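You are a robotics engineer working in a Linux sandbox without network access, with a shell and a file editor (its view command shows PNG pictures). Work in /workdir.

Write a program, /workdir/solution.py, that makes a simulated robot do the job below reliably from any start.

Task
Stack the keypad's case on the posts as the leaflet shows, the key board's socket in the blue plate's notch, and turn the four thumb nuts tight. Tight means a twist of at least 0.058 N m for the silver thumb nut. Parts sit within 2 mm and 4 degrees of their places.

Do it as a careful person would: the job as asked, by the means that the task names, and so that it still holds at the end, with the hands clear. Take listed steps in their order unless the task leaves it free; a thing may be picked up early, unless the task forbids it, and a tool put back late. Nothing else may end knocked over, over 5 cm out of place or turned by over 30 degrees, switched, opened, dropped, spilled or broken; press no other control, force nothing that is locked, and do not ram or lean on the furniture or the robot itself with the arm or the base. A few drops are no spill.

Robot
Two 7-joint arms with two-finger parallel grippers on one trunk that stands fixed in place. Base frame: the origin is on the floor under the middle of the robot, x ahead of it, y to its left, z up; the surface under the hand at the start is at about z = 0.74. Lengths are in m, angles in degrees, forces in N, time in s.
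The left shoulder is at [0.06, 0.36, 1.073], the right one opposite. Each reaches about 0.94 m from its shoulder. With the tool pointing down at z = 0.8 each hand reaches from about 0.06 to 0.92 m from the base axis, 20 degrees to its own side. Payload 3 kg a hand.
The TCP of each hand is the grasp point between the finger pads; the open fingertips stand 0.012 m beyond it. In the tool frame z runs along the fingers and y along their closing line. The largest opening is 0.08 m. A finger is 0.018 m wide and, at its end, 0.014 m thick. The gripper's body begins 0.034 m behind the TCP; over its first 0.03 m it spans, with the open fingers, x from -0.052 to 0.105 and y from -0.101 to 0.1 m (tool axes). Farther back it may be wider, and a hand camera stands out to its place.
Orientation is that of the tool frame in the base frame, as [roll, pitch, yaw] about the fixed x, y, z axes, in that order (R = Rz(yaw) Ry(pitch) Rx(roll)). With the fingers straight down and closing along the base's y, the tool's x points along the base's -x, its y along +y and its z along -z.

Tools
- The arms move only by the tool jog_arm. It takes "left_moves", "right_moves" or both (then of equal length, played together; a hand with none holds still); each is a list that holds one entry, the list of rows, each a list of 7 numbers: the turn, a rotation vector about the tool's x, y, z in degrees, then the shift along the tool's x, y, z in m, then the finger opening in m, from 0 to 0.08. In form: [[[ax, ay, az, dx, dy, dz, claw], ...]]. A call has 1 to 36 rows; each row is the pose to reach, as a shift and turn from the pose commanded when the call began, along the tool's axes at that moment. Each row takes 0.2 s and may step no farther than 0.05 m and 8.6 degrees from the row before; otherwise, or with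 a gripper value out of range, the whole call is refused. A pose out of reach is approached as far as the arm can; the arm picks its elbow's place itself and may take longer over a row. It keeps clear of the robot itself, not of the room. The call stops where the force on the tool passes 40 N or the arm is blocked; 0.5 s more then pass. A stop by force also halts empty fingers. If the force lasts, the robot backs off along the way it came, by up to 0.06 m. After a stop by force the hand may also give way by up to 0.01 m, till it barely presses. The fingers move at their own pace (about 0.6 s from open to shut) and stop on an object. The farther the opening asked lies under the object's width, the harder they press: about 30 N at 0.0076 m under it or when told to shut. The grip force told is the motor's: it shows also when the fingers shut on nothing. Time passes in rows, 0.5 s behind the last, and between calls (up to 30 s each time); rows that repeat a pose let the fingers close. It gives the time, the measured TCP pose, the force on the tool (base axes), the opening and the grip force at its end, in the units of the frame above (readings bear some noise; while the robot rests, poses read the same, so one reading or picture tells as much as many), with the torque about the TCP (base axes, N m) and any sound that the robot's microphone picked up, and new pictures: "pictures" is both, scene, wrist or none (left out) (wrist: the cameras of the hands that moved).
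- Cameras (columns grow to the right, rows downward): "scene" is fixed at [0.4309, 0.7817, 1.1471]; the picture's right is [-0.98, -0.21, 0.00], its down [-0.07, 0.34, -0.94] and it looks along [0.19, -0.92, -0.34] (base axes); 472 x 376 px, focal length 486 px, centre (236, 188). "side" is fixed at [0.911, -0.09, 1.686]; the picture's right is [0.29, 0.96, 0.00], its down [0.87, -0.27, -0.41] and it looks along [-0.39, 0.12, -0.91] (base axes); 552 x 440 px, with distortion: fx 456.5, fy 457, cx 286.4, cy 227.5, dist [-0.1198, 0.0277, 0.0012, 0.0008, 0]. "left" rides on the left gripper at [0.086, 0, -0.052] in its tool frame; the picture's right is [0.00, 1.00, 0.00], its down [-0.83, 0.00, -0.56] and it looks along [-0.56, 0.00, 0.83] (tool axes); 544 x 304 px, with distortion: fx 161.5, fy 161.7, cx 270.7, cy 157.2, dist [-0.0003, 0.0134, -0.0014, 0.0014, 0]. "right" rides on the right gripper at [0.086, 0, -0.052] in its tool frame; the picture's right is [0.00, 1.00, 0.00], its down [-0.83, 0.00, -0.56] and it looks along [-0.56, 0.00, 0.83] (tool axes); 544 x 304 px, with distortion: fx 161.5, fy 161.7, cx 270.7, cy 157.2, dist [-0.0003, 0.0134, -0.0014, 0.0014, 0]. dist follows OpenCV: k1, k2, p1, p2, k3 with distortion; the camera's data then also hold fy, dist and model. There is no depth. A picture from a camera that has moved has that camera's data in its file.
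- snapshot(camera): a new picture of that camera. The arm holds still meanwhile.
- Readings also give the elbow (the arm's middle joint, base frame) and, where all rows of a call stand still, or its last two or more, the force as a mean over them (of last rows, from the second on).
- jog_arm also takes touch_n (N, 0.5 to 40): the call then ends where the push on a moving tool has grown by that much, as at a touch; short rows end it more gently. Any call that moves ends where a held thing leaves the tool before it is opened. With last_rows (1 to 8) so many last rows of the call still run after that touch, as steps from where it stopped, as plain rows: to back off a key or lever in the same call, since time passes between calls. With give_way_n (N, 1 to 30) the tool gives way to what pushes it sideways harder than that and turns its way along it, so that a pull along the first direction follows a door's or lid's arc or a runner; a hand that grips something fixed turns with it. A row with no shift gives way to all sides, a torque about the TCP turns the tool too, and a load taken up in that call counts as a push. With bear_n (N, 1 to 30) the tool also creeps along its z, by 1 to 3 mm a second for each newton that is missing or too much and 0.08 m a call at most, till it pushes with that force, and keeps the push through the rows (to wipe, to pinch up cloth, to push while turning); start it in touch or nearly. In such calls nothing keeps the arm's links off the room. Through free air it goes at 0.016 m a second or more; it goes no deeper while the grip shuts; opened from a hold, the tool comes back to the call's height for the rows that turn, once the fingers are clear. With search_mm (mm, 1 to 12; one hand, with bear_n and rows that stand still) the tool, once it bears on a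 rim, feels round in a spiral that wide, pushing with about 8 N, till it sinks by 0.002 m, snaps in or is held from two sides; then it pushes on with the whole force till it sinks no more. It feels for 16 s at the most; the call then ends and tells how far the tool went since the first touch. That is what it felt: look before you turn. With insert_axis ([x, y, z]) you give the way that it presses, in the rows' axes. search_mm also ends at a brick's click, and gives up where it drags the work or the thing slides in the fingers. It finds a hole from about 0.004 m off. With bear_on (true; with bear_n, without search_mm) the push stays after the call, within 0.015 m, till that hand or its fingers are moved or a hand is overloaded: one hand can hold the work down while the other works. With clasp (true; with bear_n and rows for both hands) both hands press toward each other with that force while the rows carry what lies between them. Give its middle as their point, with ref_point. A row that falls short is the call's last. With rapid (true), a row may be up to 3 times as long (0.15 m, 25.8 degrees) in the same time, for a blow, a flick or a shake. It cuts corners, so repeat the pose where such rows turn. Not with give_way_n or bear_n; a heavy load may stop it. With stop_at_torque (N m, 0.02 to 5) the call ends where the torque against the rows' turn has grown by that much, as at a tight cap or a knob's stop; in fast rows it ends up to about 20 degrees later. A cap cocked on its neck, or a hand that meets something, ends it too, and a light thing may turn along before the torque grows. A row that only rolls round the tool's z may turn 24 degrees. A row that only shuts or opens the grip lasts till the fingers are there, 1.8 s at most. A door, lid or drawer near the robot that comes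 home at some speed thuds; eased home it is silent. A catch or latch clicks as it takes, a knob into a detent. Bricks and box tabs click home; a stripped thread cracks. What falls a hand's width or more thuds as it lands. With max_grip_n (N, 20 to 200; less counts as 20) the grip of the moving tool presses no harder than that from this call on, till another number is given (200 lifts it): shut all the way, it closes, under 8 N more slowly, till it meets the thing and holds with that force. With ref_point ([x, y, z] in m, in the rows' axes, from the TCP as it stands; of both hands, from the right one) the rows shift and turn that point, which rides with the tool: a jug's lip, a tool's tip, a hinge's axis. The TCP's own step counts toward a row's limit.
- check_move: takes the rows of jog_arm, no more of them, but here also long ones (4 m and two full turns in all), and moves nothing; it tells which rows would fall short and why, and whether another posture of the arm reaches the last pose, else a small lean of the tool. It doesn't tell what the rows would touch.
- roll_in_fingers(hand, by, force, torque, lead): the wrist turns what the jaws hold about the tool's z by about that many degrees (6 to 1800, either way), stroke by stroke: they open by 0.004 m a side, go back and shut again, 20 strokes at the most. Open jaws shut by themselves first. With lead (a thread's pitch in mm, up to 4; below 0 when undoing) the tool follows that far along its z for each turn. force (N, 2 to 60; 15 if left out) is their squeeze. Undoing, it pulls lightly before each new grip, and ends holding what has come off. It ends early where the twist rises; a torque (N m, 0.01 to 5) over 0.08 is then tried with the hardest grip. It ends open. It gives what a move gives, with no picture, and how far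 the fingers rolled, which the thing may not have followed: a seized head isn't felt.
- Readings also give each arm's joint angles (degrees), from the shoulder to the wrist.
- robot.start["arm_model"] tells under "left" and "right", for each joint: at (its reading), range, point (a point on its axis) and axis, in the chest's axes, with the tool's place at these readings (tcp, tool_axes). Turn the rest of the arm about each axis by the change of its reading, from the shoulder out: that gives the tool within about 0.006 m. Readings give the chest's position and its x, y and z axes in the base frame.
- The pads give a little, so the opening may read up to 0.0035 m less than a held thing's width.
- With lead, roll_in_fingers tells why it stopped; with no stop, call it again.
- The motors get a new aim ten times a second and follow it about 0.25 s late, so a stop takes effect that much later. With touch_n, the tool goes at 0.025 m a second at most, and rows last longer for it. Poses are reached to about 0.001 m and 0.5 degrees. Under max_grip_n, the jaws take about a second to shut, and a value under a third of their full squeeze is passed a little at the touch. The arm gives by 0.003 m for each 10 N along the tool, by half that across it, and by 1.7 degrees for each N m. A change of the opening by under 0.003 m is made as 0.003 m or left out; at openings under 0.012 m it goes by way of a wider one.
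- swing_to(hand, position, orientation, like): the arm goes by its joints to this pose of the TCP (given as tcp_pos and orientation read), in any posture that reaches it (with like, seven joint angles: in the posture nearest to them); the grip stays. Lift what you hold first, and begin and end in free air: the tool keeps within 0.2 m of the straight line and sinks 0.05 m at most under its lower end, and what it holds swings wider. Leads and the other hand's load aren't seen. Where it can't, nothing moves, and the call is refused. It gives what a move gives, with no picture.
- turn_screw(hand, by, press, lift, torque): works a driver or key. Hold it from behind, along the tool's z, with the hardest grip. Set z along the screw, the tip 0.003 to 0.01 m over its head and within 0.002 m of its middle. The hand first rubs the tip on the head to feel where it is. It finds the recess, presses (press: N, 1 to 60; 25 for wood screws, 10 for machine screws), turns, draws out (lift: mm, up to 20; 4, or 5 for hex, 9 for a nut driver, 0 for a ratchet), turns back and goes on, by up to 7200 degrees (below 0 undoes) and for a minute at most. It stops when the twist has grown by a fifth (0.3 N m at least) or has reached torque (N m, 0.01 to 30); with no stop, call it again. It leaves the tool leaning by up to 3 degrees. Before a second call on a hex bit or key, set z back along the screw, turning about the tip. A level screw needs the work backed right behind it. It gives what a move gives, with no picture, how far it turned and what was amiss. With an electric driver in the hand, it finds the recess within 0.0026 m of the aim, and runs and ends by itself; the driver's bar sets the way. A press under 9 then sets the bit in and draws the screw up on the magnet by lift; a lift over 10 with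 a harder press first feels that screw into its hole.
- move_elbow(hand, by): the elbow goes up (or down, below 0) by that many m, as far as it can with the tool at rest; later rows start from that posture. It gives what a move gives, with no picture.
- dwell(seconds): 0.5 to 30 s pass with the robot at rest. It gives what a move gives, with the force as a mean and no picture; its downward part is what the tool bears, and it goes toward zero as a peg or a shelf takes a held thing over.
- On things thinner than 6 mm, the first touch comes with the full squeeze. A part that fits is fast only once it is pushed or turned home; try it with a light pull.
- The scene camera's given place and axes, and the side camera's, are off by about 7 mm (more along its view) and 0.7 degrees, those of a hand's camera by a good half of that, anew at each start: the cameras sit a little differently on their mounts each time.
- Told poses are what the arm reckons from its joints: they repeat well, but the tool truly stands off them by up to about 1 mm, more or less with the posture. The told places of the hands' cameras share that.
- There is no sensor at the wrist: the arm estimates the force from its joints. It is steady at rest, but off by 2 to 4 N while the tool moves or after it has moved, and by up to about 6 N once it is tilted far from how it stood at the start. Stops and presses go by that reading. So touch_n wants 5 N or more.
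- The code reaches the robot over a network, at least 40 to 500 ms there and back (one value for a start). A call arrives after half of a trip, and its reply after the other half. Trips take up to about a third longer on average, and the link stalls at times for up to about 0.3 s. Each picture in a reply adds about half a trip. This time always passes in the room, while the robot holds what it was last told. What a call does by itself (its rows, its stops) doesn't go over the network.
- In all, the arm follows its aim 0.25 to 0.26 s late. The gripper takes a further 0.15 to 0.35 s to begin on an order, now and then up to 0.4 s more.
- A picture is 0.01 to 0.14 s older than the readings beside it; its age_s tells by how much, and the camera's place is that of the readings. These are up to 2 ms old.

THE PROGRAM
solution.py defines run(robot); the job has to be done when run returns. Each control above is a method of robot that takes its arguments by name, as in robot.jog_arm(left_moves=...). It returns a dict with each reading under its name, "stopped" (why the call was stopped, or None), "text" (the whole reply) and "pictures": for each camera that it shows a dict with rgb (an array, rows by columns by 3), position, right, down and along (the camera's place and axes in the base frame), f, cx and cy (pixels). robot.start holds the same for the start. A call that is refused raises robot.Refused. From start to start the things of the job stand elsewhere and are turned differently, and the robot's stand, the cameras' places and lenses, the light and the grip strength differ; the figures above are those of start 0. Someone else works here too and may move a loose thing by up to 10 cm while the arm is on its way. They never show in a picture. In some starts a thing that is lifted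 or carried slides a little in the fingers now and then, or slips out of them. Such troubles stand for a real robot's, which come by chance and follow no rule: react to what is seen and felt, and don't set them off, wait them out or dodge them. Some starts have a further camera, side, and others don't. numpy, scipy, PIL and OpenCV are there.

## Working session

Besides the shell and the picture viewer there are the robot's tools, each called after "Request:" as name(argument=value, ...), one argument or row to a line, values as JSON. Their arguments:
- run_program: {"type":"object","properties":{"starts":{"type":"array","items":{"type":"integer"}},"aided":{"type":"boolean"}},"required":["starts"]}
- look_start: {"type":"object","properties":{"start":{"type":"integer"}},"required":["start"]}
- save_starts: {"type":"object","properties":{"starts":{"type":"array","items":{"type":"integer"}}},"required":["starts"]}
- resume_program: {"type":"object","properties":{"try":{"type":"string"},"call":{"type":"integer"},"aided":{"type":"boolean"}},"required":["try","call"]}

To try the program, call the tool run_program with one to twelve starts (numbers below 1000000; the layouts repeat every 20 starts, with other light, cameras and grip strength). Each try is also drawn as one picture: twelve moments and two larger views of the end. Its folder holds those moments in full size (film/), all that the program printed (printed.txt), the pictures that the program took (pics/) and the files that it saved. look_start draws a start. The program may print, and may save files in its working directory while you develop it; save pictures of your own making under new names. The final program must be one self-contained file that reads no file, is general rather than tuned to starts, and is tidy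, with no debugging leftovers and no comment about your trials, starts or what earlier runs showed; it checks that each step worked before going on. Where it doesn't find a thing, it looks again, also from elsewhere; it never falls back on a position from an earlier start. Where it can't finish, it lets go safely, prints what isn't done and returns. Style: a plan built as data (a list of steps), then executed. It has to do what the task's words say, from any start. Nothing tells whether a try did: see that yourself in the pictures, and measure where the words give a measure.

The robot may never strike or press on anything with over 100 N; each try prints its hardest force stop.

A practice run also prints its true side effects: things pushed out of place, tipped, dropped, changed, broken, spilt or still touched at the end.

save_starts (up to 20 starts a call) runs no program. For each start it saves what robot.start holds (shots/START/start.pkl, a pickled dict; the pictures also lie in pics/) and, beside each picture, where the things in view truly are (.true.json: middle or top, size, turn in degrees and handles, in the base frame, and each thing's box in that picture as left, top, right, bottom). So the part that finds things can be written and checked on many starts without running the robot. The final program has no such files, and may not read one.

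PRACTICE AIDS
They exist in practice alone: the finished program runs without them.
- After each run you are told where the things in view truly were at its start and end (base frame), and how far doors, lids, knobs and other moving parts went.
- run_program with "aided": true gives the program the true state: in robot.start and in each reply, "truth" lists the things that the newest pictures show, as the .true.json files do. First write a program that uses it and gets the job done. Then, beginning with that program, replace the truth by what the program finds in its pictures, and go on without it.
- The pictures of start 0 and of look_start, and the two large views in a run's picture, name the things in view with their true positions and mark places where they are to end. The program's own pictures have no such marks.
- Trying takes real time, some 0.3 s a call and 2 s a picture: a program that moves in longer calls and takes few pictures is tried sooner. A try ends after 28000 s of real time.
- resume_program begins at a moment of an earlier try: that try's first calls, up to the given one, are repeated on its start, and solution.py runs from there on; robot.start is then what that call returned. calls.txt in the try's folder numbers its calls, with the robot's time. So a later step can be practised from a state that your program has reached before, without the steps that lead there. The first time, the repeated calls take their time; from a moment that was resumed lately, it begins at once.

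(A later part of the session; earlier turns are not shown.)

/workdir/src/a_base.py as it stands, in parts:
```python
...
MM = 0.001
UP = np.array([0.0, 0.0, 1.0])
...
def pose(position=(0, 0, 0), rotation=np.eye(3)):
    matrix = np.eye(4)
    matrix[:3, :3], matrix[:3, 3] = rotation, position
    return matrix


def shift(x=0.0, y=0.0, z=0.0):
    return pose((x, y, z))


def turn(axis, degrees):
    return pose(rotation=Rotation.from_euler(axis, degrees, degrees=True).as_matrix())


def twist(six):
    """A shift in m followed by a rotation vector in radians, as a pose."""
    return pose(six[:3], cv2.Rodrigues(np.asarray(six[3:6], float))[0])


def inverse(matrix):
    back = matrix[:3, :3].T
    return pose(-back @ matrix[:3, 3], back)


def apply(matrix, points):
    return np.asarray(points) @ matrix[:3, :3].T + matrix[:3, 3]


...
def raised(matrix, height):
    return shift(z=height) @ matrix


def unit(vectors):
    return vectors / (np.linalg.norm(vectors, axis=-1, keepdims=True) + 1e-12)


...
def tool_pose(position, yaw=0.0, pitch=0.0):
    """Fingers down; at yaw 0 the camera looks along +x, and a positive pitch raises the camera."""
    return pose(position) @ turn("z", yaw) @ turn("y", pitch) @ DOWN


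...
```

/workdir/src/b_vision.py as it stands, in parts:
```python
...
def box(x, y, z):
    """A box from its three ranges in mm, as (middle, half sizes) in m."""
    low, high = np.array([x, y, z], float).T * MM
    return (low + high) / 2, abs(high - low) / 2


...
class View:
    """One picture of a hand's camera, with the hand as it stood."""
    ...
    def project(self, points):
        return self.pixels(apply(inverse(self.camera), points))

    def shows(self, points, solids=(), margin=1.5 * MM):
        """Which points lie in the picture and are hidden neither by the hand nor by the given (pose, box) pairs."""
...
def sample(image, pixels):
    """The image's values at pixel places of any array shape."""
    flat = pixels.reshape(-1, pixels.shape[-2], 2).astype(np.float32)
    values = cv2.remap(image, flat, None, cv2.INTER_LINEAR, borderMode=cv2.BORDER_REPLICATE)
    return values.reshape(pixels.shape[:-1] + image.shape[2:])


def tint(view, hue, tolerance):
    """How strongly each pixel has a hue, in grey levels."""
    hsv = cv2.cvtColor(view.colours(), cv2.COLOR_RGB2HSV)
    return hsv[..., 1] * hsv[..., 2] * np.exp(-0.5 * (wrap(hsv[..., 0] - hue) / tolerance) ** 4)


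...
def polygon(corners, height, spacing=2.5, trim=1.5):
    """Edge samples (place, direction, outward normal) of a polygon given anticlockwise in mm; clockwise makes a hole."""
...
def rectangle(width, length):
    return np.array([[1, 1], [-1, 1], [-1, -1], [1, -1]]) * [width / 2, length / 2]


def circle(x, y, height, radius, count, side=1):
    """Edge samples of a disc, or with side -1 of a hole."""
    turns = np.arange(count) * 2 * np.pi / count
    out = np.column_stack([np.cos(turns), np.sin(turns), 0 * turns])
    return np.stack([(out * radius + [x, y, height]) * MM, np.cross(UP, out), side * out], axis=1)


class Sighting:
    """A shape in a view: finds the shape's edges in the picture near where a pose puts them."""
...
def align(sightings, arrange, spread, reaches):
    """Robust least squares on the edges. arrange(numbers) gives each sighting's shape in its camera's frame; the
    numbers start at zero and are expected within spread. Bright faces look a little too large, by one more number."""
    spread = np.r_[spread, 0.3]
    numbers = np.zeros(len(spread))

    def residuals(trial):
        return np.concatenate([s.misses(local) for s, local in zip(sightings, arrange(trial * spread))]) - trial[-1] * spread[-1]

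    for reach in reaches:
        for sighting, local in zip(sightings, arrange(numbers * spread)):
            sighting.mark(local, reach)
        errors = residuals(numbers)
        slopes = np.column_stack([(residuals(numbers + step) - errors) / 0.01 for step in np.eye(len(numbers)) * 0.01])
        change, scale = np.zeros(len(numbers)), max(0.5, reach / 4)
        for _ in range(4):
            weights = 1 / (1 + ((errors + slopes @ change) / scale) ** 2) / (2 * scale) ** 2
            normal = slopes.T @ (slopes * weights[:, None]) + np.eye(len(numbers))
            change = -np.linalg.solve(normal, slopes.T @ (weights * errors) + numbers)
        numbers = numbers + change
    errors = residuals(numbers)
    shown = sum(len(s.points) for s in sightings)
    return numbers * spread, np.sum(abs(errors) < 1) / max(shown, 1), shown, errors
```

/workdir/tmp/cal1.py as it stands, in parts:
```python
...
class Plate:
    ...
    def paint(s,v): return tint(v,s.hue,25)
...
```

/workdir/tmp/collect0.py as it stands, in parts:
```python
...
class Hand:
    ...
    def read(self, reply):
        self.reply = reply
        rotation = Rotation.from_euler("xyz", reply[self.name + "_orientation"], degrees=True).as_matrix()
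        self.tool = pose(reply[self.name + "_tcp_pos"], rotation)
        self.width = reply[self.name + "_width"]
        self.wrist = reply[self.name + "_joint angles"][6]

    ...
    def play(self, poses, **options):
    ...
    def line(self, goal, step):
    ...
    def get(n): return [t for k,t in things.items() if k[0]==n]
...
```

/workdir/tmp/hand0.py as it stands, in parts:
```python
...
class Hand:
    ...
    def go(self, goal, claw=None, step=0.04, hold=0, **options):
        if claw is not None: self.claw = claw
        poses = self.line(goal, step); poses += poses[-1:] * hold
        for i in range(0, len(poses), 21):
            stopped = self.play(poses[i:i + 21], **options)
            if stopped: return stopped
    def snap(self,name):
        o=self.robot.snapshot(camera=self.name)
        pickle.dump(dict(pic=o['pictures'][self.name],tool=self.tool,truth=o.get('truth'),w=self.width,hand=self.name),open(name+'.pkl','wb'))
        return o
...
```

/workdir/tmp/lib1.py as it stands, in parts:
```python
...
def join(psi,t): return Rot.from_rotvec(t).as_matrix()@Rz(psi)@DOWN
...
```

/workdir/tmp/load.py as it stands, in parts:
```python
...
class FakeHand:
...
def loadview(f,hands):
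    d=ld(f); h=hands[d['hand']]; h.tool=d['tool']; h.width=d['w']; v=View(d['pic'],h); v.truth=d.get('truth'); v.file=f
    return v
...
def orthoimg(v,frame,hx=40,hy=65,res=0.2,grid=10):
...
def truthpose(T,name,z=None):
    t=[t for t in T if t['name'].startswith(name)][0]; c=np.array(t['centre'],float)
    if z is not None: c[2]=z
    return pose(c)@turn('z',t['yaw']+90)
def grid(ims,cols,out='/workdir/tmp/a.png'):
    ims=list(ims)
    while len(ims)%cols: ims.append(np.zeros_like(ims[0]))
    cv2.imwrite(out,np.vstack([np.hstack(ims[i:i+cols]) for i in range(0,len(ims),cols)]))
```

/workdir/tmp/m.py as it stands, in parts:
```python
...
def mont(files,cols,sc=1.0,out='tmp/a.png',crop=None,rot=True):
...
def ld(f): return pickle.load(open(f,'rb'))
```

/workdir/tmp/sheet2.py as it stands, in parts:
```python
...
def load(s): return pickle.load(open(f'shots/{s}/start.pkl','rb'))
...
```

View /workdir/tmp/a.png

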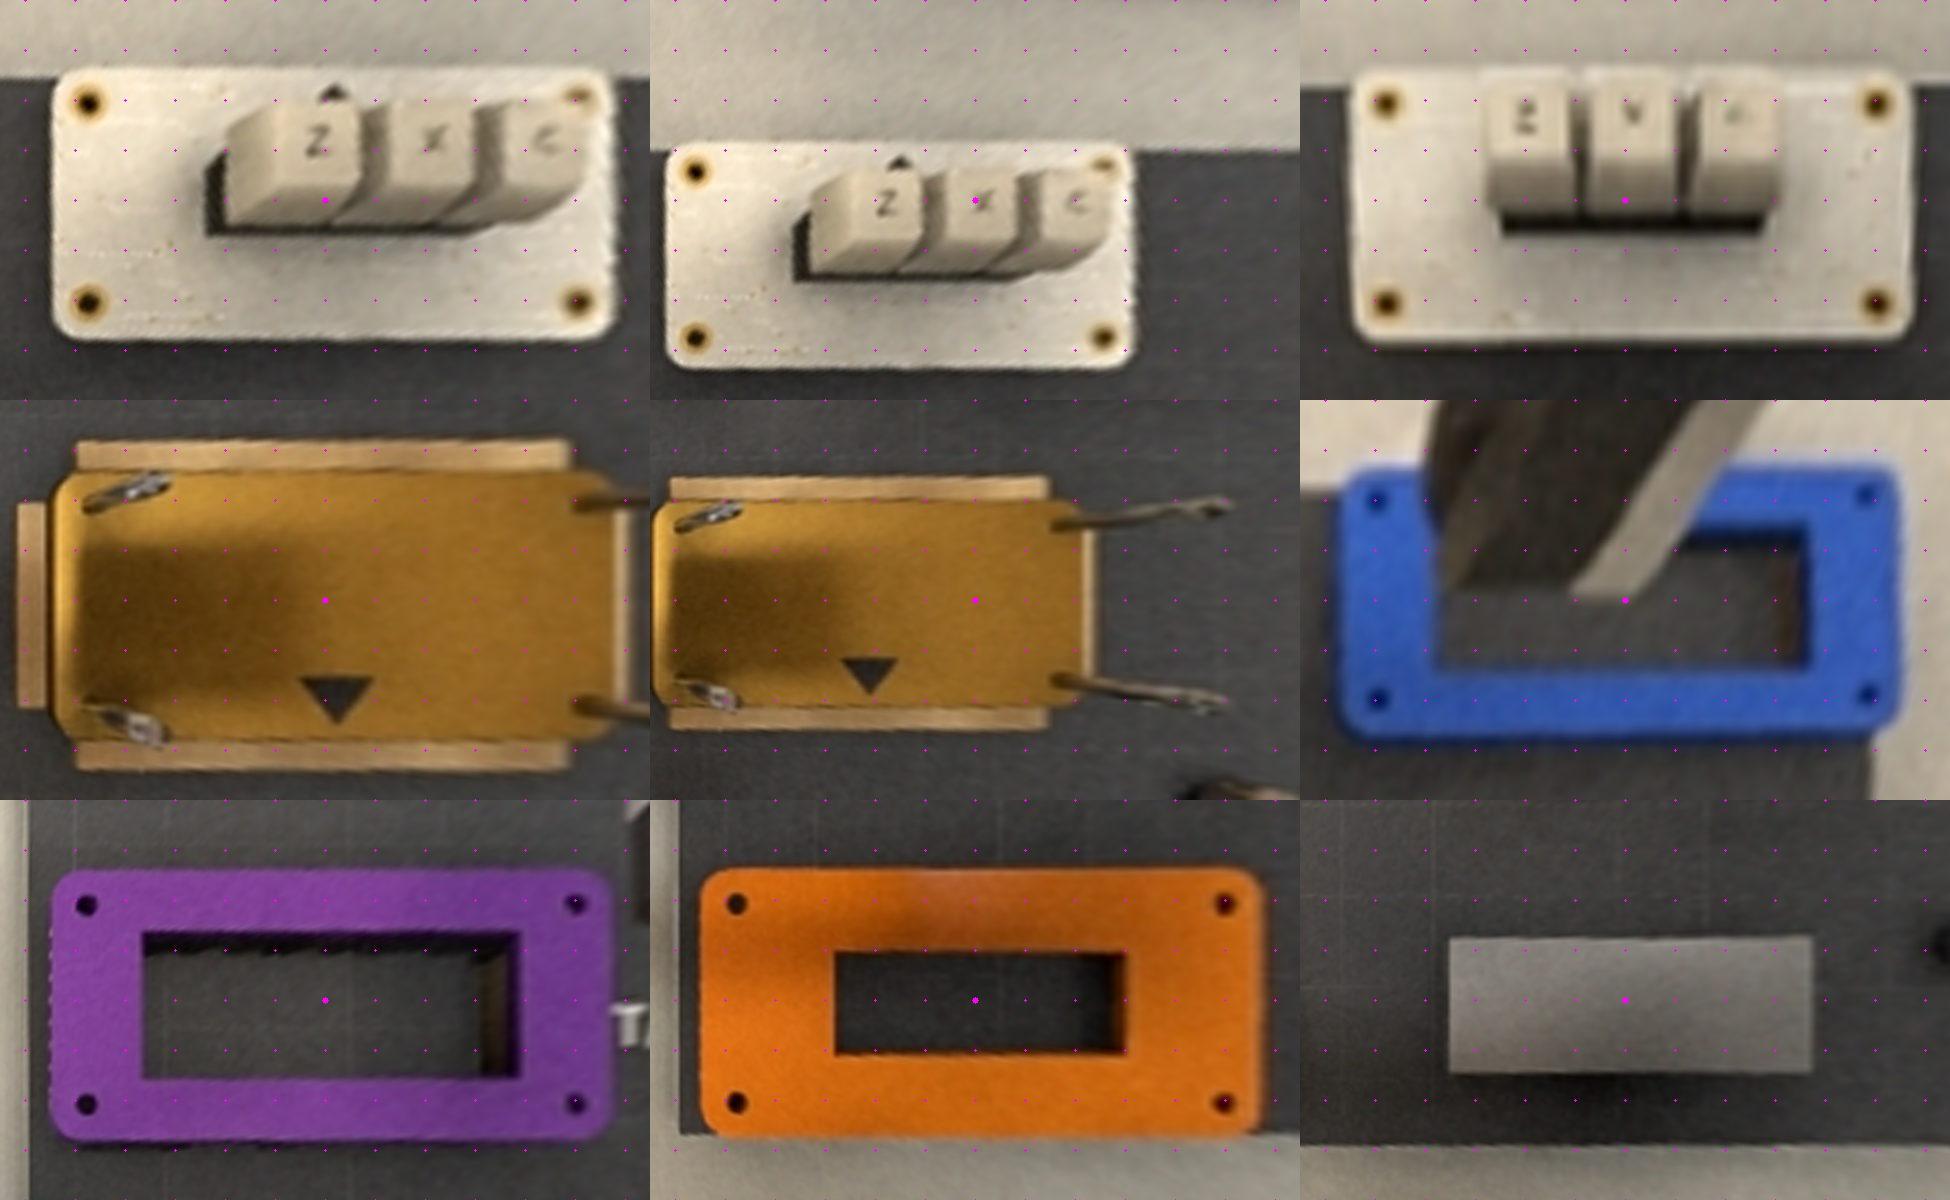

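```bash
cd /workdir; cat src/a_base.py tmp/hand0.py > solution.py; cat >> solution.py <<'E'
def run(robot):
    H=[Hand(robot,'left'),Hand(robot,'right')]
    b=np.array([0.618,-0.05,0])
    park=lambda h: tool_pose([0.42,0.48*h.side,1.0],-90*h.side)
    for h in H: h.go(raised(h.aim,0.08),claw=0.08); h.go(park(h))
    for h in H:
        s=h.side
        for i,(x,y,z,yaw,pitch) in enumerate([(0.03,0.2,0.88,0,25),(0.03,0.08,0.88,0,25),(0.0,0.1,0.86,-90,25),(0,0.0,0.83,-90,0),(0,0.0,0.83,0,0),(-0.02,0.0,0.80,0,-25),(-0.1,0.12,0.95,0,20)]):
            h.go(tool_pose(b+[x,y*s,z],yaw*s,pitch),hold=2); h.snap(f'bare_{h.name}{i}')
        h.go(raised(h.aim,0.05)); h.go(park(h))
E
```

```text
(no output)
```

Request:
resume_program(
  try="006_start13",
  call=135,
  aided=true,
)

```text
start 13: the program ran to its end; ended at 253 s after 36 calls; force stops 0; side effects: none; picture: runs/012_start13/film.png
truly, at the start (base frame, m): purple case plate middle [0.618, 0.181, 0.758], turned -90.0 degrees; blue case plate middle [0.702, -0.281, 0.758], turned -90.0 degrees; white key board middle [0.702, 0.039, 0.768], turned -90.0 degrees; teal case plate middle [0.534, -0.281, 0.758], turned -90.0 degrees; green case plate middle [0.702, 0.181, 0.758], turned -90.0 degrees; yellow case plate middle [0.702, -0.139, 0.758], turned -90.0 degrees; orange case plate middle [0.534, 0.181, 0.758], turned -90.0 degrees; red case plate middle [0.618, -0.281, 0.758], turned -90.0 degrees; grey foam pad middle [0.534, 0.054, 0.758], turned -90.0 degrees; silver thumb nut middle [0.576, 0.049, 0.756], turned 82.0 degrees; silver thumb nut middle [0.52, -0.006, 0.756], turned 41.0 degrees; silver thumb nut middle [0.626, -0.161, 0.756], turned -115.0 degrees; silver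 thumb nut middle [0.566, -0.129, 0.756], turned 94.0 degrees; brass bottom plate middle [0.618, -0.05, 0.767], turned -90.0 degrees; black kit board middle [0.618, -0.05, 0.749], turned -90.0 degrees; leaflet middle [0.875, 0.0, 0.873], turned -96.0 degrees
truly, at the end (base frame, m): purple case plate middle [0.618, -0.051, 0.758], turned -90.0 degrees; blue case plate middle [0.619, -0.05, 0.761], turned -90.0 degrees; white key board middle [0.618, -0.051, 0.773], turned -90.0 degrees; teal case plate middle [0.618, -0.051, 0.766], turned -90.0 degrees; green case plate middle [0.619, -0.051, 0.769], turned -90.0 degrees; yellow case plate middle [0.618, -0.05, 0.772], turned -90.0 degrees; orange case plate middle [0.618, -0.05, 0.775], turned -90.0 degrees; red case plate middle [0.618, -0.05, 0.778], turned -90.0 degrees; silver thumb nut middle [0.577, 0.049, 0.756], turned 82.0 degrees; silver thumb nut middle [0.52, -0.006, 0.756], turned 41.0 degrees; silver thumb nut middle [0.626, -0.161, 0.756], turned -115.0 degrees; silver thumb nut middle [0.566, -0.129, 0.756], turned 94.0 degrees; green cable middle [0.488, 0.585, 0.743]; green plug middle [0.584, 0.535, 0.745], turned -90.0 degrees; second keyboard half middle [0.698, 0.587, 0.761], turned -90.0 degrees
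```

```bash
cd /workdir/tmp; cat > v3.py <<'E'
from load import *
d='../runs/012_start13'; H={n:FakeHand(n) for n in('left','right')}
L=lambda n: loadview(d+'/'+n+'.pkl',H)
F=pose((0.618,-0.05,0.757))
grid([orthoimg(L(n),F,150,310,0.65,20) for n in ['bare_left0','bare_left1','bare_right0','bare_right1','bare_left6','bare_right6']],2)
mont([d+f'/bare_left{i}.pkl' for i in (2,3,4,5)],2,1.7,out='b.png')
E
python3 v3.py
```

```text
(no output)
```

View /workdir/tmp/a.png

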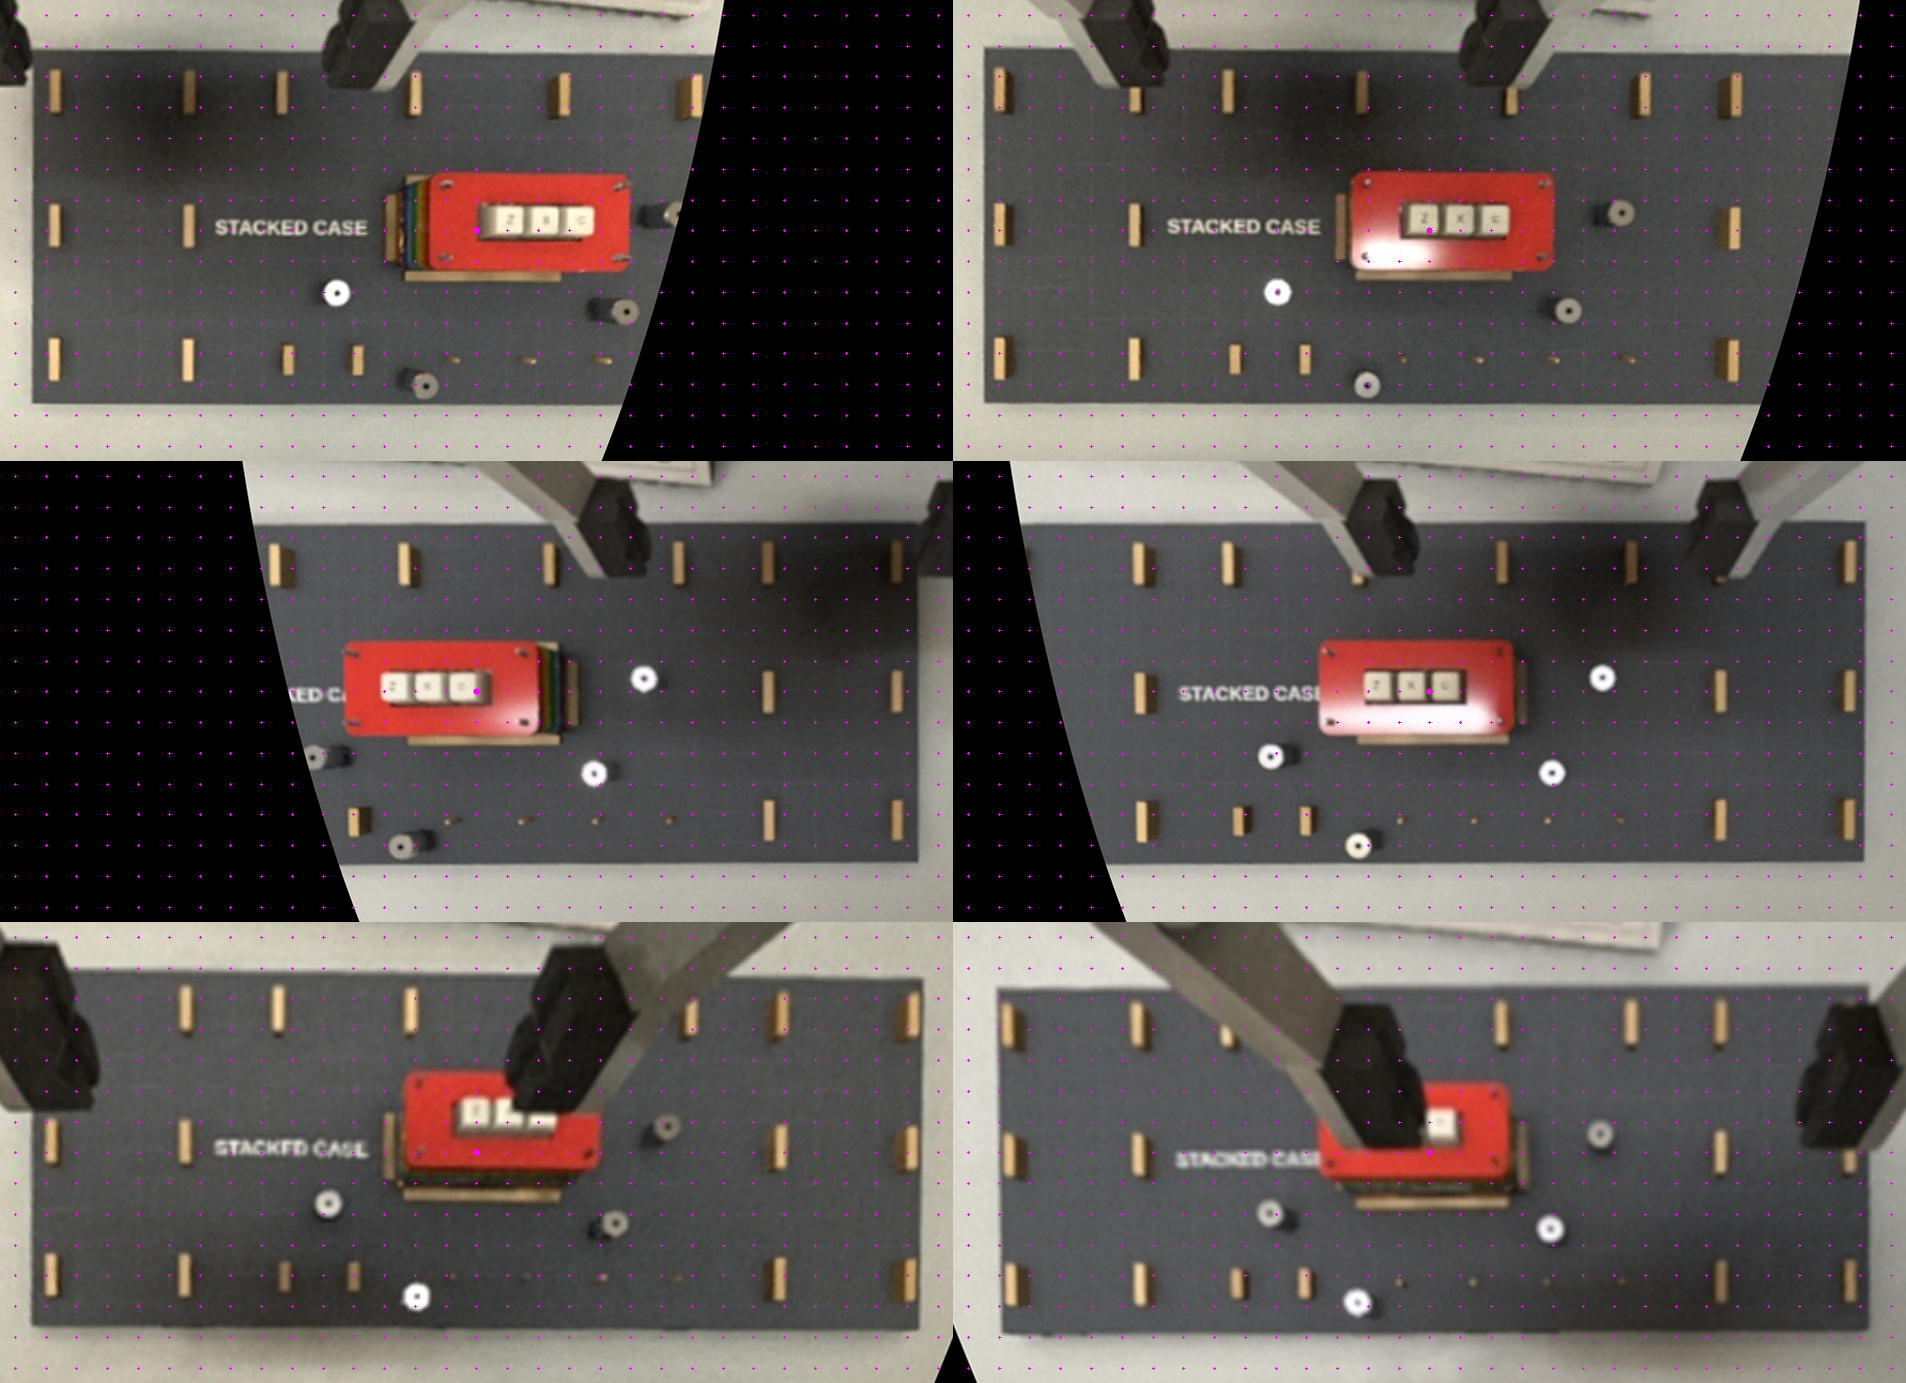

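View /workdir/tmp/b.png

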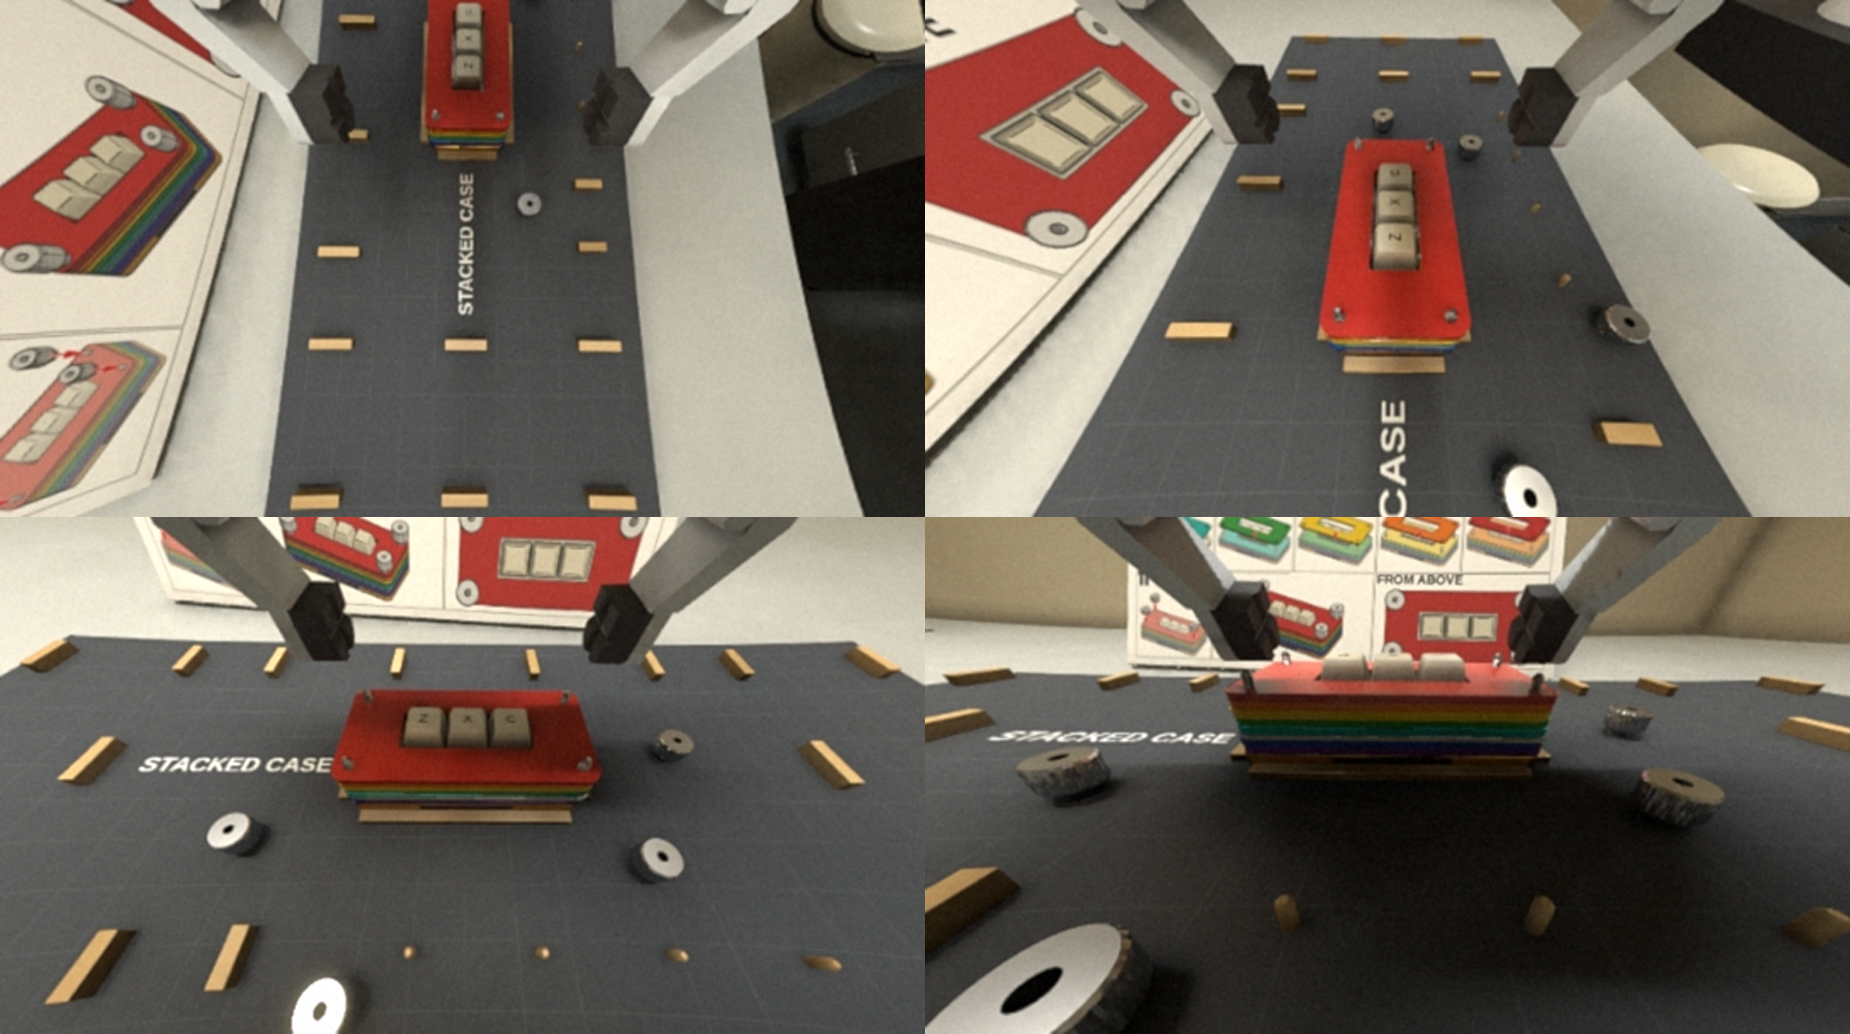

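```bash
cd /workdir; cat > src/c_parts.py <<'E'


# ---------------------------------------------------------------- the kit's flat parts (sizes in mm)

POSTS = [(20, 49), (20, -49), (-20, 49), (-20, -49)]
POST_TOP = 35 * MM
RAIL_TOP = 7 * MM
BOARD_THICKNESS = 10 * MM


class Flat:
    """A flat part. Its frame lies in the middle of its underside, x across it and y along it; stacked, x points back.
    paint turns a view into an image that is bright on the part. mark is the x of a dark spot that tells its two ways
    round apart. blocks are boxes that stand on it."""

    faintest = 7

    def __init__(self, name, size, paint, edges=(), blocks=(), mark=None, rim=True):
        self.name, self.size, self.paint, self.blocks, self.mark = name, np.array(size) * MM, paint, list(blocks), mark
        width, length, self.thickness = size[0], size[1], size[2] * MM
        self.edges = np.concatenate([polygon(rectangle(width, length), size[2], trim=width / 10)] * rim + list(edges))
        self.boxes = [box((-width / 2, width / 2), (-length / 2, length / 2), (0, size[2]))] + self.blocks

    def outline(self, eye):
        """The top face's edges; a side face that shows blurs into its edge and draws it down a little."""
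        edges = self.edges.copy()
        edges[np.sum((eye - edges[:, 0]) * edges[:, 2], axis=1) > 0, 0, 2] -= min(self.thickness, 3 * MM) / 4
        return edges


def plate(colour, hue, window, notch=False):
    holes = [circle(x, y, 3, 2.3, 6, -1) for x, y in POSTS]
    part = Flat(colour + " plate", (54, 112, 3), lambda view: tint(view, *hue),
                [polygon(rectangle(*window)[::-1], 3)] + holes, mark=21 if notch else None)
    if notch:
        part.edges = part.edges[(part.edges[:, 0, 0] < 0) | (abs(part.edges[:, 0, 1]) > 9 * MM)]
    return part


def nest_bars():
    edges = np.concatenate([polygon(rectangle(66, 98), 4), polygon(rectangle(40, 124), 4)])
    return edges[(abs(edges[:, 0, 0]) > 32.9 * MM) | (abs(edges[:, 0, 1]) > 61.9 * MM)]


NEST = Flat("nest", (66, 124, 4), lambda view: tint(view, 38, 22), [nest_bars()], rim=False)
BRASS = Flat("brass plate", (54, 112, 6), View.colours,
             [polygon(np.array([[-25, 0], [-15, 7], [-15, -7]]), 6, 1.5)], mark=-18.5,
             blocks=[box((x - 1, x + 1), (y - 1, y + 1), (6, 35)) for x, y in POSTS])
PURPLE = plate("purple", (278, 25), (29, 75))
FOAM = Flat("foam pad", (27, 73, 3), whiteness)
BLUE = plate("blue", (222, 20), (29, 75), notch=True)
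KEYS = [box((-5.4, 5.4), (-24.4, 24.4), (1.6, 10)), box((-8, 8), (-27, 27), (10, 24))]
KEY_BOARD = Flat("key board", (54, 112, 1.6), whiteness,
                 [circle(x, y, 1.6, 3.6, 10, -1) for x, y in POSTS] + [polygon(rectangle(14, 52)[::-1], 1.6)], KEYS, mark=19)
TEAL = plate("teal", (175, 20), (20.5, 58))
GREEN = plate("green", (120, 22), (20.5, 58))
YELLOW = plate("yellow", (55, 11), (20.5, 58))
ORANGE = plate("orange", (28, 11), (20.5, 58))
RED = plate("red", (2, 14), (20.5, 58))
PLATES = [PURPLE, BLUE, TEAL, GREEN, YELLOW, ORANGE, RED]


class Found:
    """A fitted pose, with the share of the shown outline on which the pictures have an edge."""

    def __init__(self, place, support, shown):
        self.place, self.support, self.shown = place, support, shown
        self.good = shown >= 30 and support >= 0.6
        self.merit = support * shown / (shown + 30)


def fit(shape, guess, views, solids=(), play=(8, 8, 8, 10, 10, 10), reaches=(10, 6, 4, 2, 2)):
    """Fits a shape near a guess; play says how far it may be off, in mm along and degrees about its own axes."""
    sightings = [Sighting(shape, view, solids) for view in views]
    guesses = [inverse(view.camera) @ guess for view in views]
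    spread = np.r_[np.array(play[:3]) * MM, np.radians(play[3:])]
    numbers, support, shown = align(sightings, lambda six: [local @ twist(six) for local in guesses], spread, reaches)
    return Found(guess @ twist(numbers), support, shown)


class Overhead:
    """A level grid of points round a middle, onto which pictures are laid."""

    def __init__(self, middle, reach, step):
        self.step = step
        xs, ys = (middle[i] + np.arange(-reach[i], reach[i], step) for i in (0, 1))
        self.points = np.stack(np.meshgrid(xs, ys, middle[2:3], indexing="ij"), -1)[:, :, 0]

    def lay(self, view, image, solids=()):
        """The image on the grid, and where the view shows the grid."""
        shown = view.shows(self.points.reshape(-1, 3), solids).reshape(self.points.shape[:2])
        return sample(image, view.project(self.points)), shown

    def peaks(self, score, apart, count):
        tops = np.argwhere((score == cv2.dilate(score, np.ones((int(2 * apart / self.step) | 1,) * 2))) & (score > 0))
        return sorted(map(tuple, tops), key=lambda cell: -score[cell])[:count]


def likely_places(shape, view, grid, allowed, count=2):
    """Level poses, best first, at which the view has edges along all four sides of the shape."""
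    image, shown = grid.lay(view, shape.paint(view))
    shown = cv2.erode(shown.astype(np.float32), np.ones((5, 5)))
    slopes = np.array(np.gradient(cv2.GaussianBlur(image, (0, 0), 1))) * shown
    radius = int(np.linalg.norm(shape.size[:2]) / 2 / grid.step) + 2
    yaws, scores = np.arange(-90, 90, 7.5), []
    for yaw in yaws:
        corners = rectangle(*shape.size[:2]) @ turn("z", yaw)[:2, :2].T / grid.step + radius
        score = 1.0
        for a, b in zip(corners, np.roll(corners, -1, axis=0)):
            fall = np.maximum(np.tensordot(unit(b - a)[::-1] * [-1, 1], slopes, 1), 0).astype(np.float32)
            side = cv2.line(np.zeros((2 * radius + 1,) * 2, np.float32), *(np.round(p[::-1]).astype(int) for p in (a, b)), 1)
            score = score * (cv2.filter2D(fall / (fall + 12), -1, side / side.sum()) + 0.08)
        scores.append(score)
    best = np.max(scores, axis=0) * allowed(grid.points)
    return [(best[cell], pose(grid.points[cell] - shape.thickness * UP) @ turn("z", yaws[np.argmax([s[cell] for s in scores])]))
            for cell in grid.peaks(best.astype(np.float32), 25 * MM, count)]


def mark_evidence(shape, place, views, solids=()):
    """Above zero where the part's mark is seen as the pose has it, below zero where the part is turned half round."""
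    evidence = 0.0
    solids = list(solids) + [(place, block) for block in shape.blocks]
    for view in views:
        image = shape.paint(view)
        image = image if image.ndim == 2 else image.max(axis=2)
        for side in (1, -1):
            spots = [[(side * shape.mark + dx, y + dy, shape.thickness / MM) for dx in (-1, 0, 1) for dy in (-1, 0, 1)]
                     for y in (0, -14, 14)]
            points = apply(place, np.array(spots) * MM)
            shown = view.shows(points.reshape(-1, 3), solids).reshape(3, -1).all(axis=1)
            if shown[0] and shown[1:].any():
                levels = sample(image, view.project(points)).mean(axis=1)
                evidence += side * np.clip((0.78 - levels[0] / (levels[1:][shown[1:]].mean() + 1)) / 0.2, -1, 1)
    return evidence
E
python3 - <<'E'
s=open('/workdir/src/b_vision.py').read()
s=s.replace('''    errors = residuals(numbers)
    shown = sum(len(s.points) for s in sightings)
    return numbers * spread, np.sum(abs(errors) < 1) / max(shown, 1), shown, errors
''','''    shown = sum(len(s.points) for s in sightings)
    return numbers[:-1] * spread[:-1], np.sum(abs(residuals(numbers)) < 0.8) / max(shown, 1), shown
''')
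open('/workdir/src/b_vision.py','w').write(s)
E
cd tmp; cat > t1.py <<'E'
from load import *
import time
ALL={'purple':PURPLE,'blue':BLUE,'teal':TEAL,'green case':GREEN,'yellow':YELLOW,'orange':ORANGE,'red':RED,'grey':FOAM,'white':KEY_BOARD,'brass':NEST}
for d in sorted(glob.glob('../runs/010*')):
    T=ld(d+'/truth.pkl'); H={n:FakeHand(n) for n in('left','right')}
    V=[loadview(d+f'/far_{n}.pkl',H) for n in H]
    t0=time.time(); out=[]
    b=truthpose(T,'black')[:3,3]
    for k,sh in ALL.items():
        g=Overhead([0.62,0,0.76],(0.32,0.48),3*MM)
        allowed=(lambda p:(abs(p[...,0]-b[0])<0.15)&(abs(p[...,1]-b[1])<0.33)) if sh is not NEST else (lambda p:1)
        res=[]
        for v in V:
            for sc,p in likely_places(sh,v,g,allowed):
                f=fit(sh,p,[v],play=(8,8,8,4,4,8),reaches=(4,3,2)); res.append((f.merit*sc**.25,sc**.25,f))
        res.sort(key=lambda r:-r[0]); tr=truthpose(T,k)
        ok=[np.linalg.norm(r[2].place[:2,3]-tr[:2,3])<0.015 for r in res]
        wrong=max([r[0] for r,o in zip(res,ok) if not o]+[0])
        out.append(f"{k[:3]} {'' if ok[0] else 'BAD'}{res[0][1]:.2f}x{res[0][2].support:.2f}={res[0][0]:.2f}/{wrong:.2f}")
    print(d[-2:],' '.join(out),'%.1fs'%(time.time()-t0))
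E
python3 t1.py
```

```text
21 pur 0.77x0.90=0.61/0.03 blu 0.77x0.88=0.59/0.07 tea 0.72x0.88=0.55/0.05 gre 0.72x0.88=0.56/0.03 yel 0.85x0.90=0.67/0.05 ora 0.75x0.84=0.55/0.22 red 0.81x0.87=0.61/0.05 gre 0.72x1.00=0.51/0.28 whi 0.74x0.97=0.61/0.13 bra BAD0.64x1.00=0.50/0.50 8.3s
23 pur 0.71x0.89=0.56/0.03 blu 0.70x0.88=0.54/0.05 tea 0.77x0.88=0.59/0.04 gre 0.63x0.86=0.47/0.05 yel 0.45x0.88=0.32/0.08 ora 0.86x0.88=0.66/0.22 red 0.78x0.88=0.60/0.03 gre 0.78x1.00=0.55/0.35 whi 0.81x0.88=0.59/0.20 bra 0.56x1.00=0.43/0.43 9.0s
24 pur 0.63x0.89=0.49/0.03 blu BAD0.64x0.86=0.48/0.48 tea 0.77x0.86=0.58/0.00 gre 0.63x0.88=0.49/0.02 yel 0.79x0.88=0.61/0.05 ora 0.84x0.88=0.65/0.22 red 0.80x0.88=0.61/0.57 gre 0.75x1.00=0.53/0.31 whi BAD0.39x0.49=0.16/0.16 bra BAD0.67x0.99=0.52/0.52 8.9s
25 pur 0.74x0.86=0.56/0.04 blu 0.74x0.88=0.57/0.07 tea 0.81x0.88=0.62/0.04 gre 0.68x0.85=0.51/0.04 yel 0.74x0.88=0.57/0.06 ora 0.81x0.88=0.62/0.22 red 0.81x0.88=0.62/0.04 gre 0.80x1.00=0.57/0.13 whi 0.54x0.80=0.36/0.19 bra BAD0.61x0.96=0.46/0.46 8.7s
28 pur 0.74x0.89=0.58/0.03 blu 0.74x0.87=0.56/0.08 tea 0.77x0.88=0.59/0.08 gre 0.69x0.88=0.53/0.08 yel 0.81x0.88=0.62/0.08 ora 0.87x0.88=0.67/0.25 red 0.80x0.88=0.61/0.03 gre 0.74x1.00=0.53/0.39 whi 0.75x0.91=0.58/0.14 bra BAD0.64x1.00=0.50/0.50 8.0s
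29 pur 0.75x0.88=0.58/0.03 blu 0.77x0.88=0.60/0.07 tea 0.75x0.90=0.59/0.07 gre 0.76x0.85=0.56/0.01 yel 0.84x0.90=0.65/0.15 ora 0.74x0.88=0.57/0.21 red 0.86x0.88=0.66/0.03 gre 0.71x1.00=0.51/0.33 whi 0.75x0.98=0.61/0.20 bra 0.63x1.00=0.49/0.49 7.9s
30 pur 0.74x0.88=0.57/0.03 blu 0.74x0.88=0.57/0.07 tea 0.79x0.92=0.64/0.05 gre 0.68x0.87=0.52/0.04 yel 0.83x0.88=0.64/0.05 ora 0.87x0.89=0.67/0.24 red 0.81x0.88=0.62/0.02 gre 0.81x1.00=0.57/0.30 whi BAD0.50x0.52=0.21/0.21 bra BAD0.64x0.99=0.49/0.49 8.0s
32 pur 0.75x0.91=0.60/0.04 blu 0.81x0.90=0.64/0.07 tea 0.73x0.94=0.59/0.03 gre 0.75x0.88=0.58/0.04 yel 0.85x0.91=0.68/0.29 ora 0.65x0.75=0.42/0.14 red 0.82x0.90=0.64/0.03 gre 0.80x1.00=0.57/0.16 whi 0.53x0.69=0.30/0.27 bra BAD0.66x0.96=0.50/0.50 8.1s
34 pur 0.67x0.94=0.55/0.03 blu 0.74x0.88=0.57/0.06 tea 0.66x0.89=0.51/0.02 gre 0.70x0.87=0.53/0.03 yel 0.82x0.93=0.66/0.08 ora 0.44x0.95=0.35/0.28 red 0.78x0.88=0.60/0.24 gre 0.74x1.00=0.53/0.25 whi 0.71x1.00=0.59/0.18 bra BAD0.60x0.99=0.46/0.46 7.8s
37 pur 0.73x0.89=0.57/0.03 blu 0.72x0.87=0.54/0.08 tea 0.79x0.88=0.61/0.04 gre 0.69x0.88=0.53/0.00 yel 0.78x0.88=0.60/0.09 ora 0.85x0.90=0.66/0.22 red 0.81x0.88=0.62/0.03 gre 0.78x1.00=0.55/0.29 whi 0.56x0.80=0.37/0.15 bra BAD0.64x1.00=0.50/0.50 8.2s
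38 pur 0.72x0.89=0.56/0.03 blu 0.73x0.87=0.55/0.07 tea 0.78x0.88=0.60/0.04 gre 0.68x0.88=0.52/0.03 yel 0.80x0.88=0.61/0.03 ora 0.88x0.94=0.72/0.25 red 0.79x0.87=0.60/0.04 gre 0.76x1.00=0.54/0.26 whi 0.73x0.95=0.59/0.14 bra BAD0.60x1.00=0.47/0.47 8.4s
39 pur 0.73x0.89=0.57/0.03 blu 0.74x0.88=0.57/0.56 tea 0.79x0.90=0.62/0.04 gre 0.72x0.88=0.55/0.01 yel 0.84x0.88=0.65/0.17 ora 0.86x0.94=0.70/0.30 red 0.85x0.88=0.65/0.05 gre 0.79x1.00=0.56/0.31 whi 0.67x0.96=0.54/0.24 bra 0.61x1.00=0.48/0.45 8.0s
```

```bash
cd /workdir/tmp; cat > t2.py <<'E'
from load import *
import json
for i in range(20):
    T=[]
    for f in glob.glob(f'../shots/{i}/pics/*.true.json')+glob.glob(f'../runs/010_start{i+20}/truth.pkl'):
        j=json.load(open(f)) if f.endswith('json') else ld(f)
        T+= j if isinstance(j,list) else j.get('things',j.get('truth'))
    b=np.array([t['centre'] for t in T if 'kit board' in t['name'] or 'brass' in t['name']][0])
    L=[t for t in T if t['name']=='leaflet' and abs(t['centre'][1]-b[1])<0.3]
    K=[t for t in T if 'key board' in t['name']]
    s=f'{i} b {b[:2]*1000} key {(np.array(K[0]["centre"])-b)[:2]*1000} yaw {K[0]["yaw"]+90} tilt {K[0].get("tilt")}'
    if L:
        l=L[0]; F=pose(np.array(l['centre'])*[1,1,0]+[0,0,.74])@turn('z',l['yaw']+90)@shift(-0.0965)@turn('y',27)
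        o=[]
        for y in (231,-89,-231):
            pts=b*[1,1,0]+np.array([[0.185,(y+dy)*MM,0.806] for dy in(-22,22)])
            q=apply(inverse(F),pts); q=q[abs(q[:,1])<0.21]
            o.append(round(q[:,0].max()/MM/0.89) if len(q) else None)
        s+=f" leaflet {(np.array(l['centre'])-b)[:2]*1000} {l['yaw']+90} overlap {o}"
    print(s)
E
python3 t2.py
```

```text
0 b [668.   0.] key [84. 89.] yaw 0.0 tilt 0
1 b [568.   0.] key [ 93. 100.] yaw 168.0 tilt 0 leaflet [246.  53.] 1.0 overlap [5, 0, None]
2 b [718. -50.] key [84. 89.] yaw 0.0 tilt 0
3 b [718. 100.] key [ 40. 114.] yaw 268.0 tilt 5
4 b [ 718. -100.] key [84. 89.] yaw 0.0 tilt 0
5 b [718. -50.] key [ 49. 132.] yaw 269.0 tilt 5
6 b [568.   0.] key [84. 89.] yaw 0.0 tilt 0 leaflet [255. -57.] -6.0 overlap [None, -1, 14]
7 b [618.   0.] key [84. 89.] yaw 0.0 tilt 0 leaflet [250.   3.] -4.0 overlap [-16, 6, None]
8 b [668.   0.] key [ 38. 118.] yaw 96.0 tilt 5 leaflet [269.  54.] 4.0 overlap [-7, -29, None]
9 b [568.   0.] key [84. 89.] yaw 0.0 tilt 0 leaflet [255.  75.] 6.0 overlap [12, -22, None]
10 b [718.   0.] key [125. 106.] yaw 186.0 tilt 19
11 b [718.  50.] key [84. 89.] yaw 0.0 tilt 0
12 b [518. -50.] key [125.  88.] yaw 180.0 tilt 19 leaflet [269. -26.] 2.0 overlap [None, -23, -27]
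13 b [618. -50.] key [84. 89.] yaw 0.0 tilt 0 leaflet [257.  50.] -6.0 overlap [-25, 8, None]
14 b [518. -50.] key [93. 59.] yaw 156.0 tilt 6 leaflet [266.  25.] -1.0 overlap [-21, -16, None]
15 b [718.  50.] key [84. 89.] yaw 0.0 tilt 0
16 b [618.   0.] key [84. 89.] yaw 0.0 tilt 0
17 b [ 668. -100.] key [84. 89.] yaw 0.0 tilt 0 leaflet [261. -75.] 3.0 overlap [None, -13, -20]
18 b [668.   0.] key [ 42. 109.] yaw 256.0 tilt 4
19 b [618.   0.] key [84. 89.] yaw 0.0 tilt 0 leaflet [260. -63.] -2.0 overlap [None, -10, -5]
```

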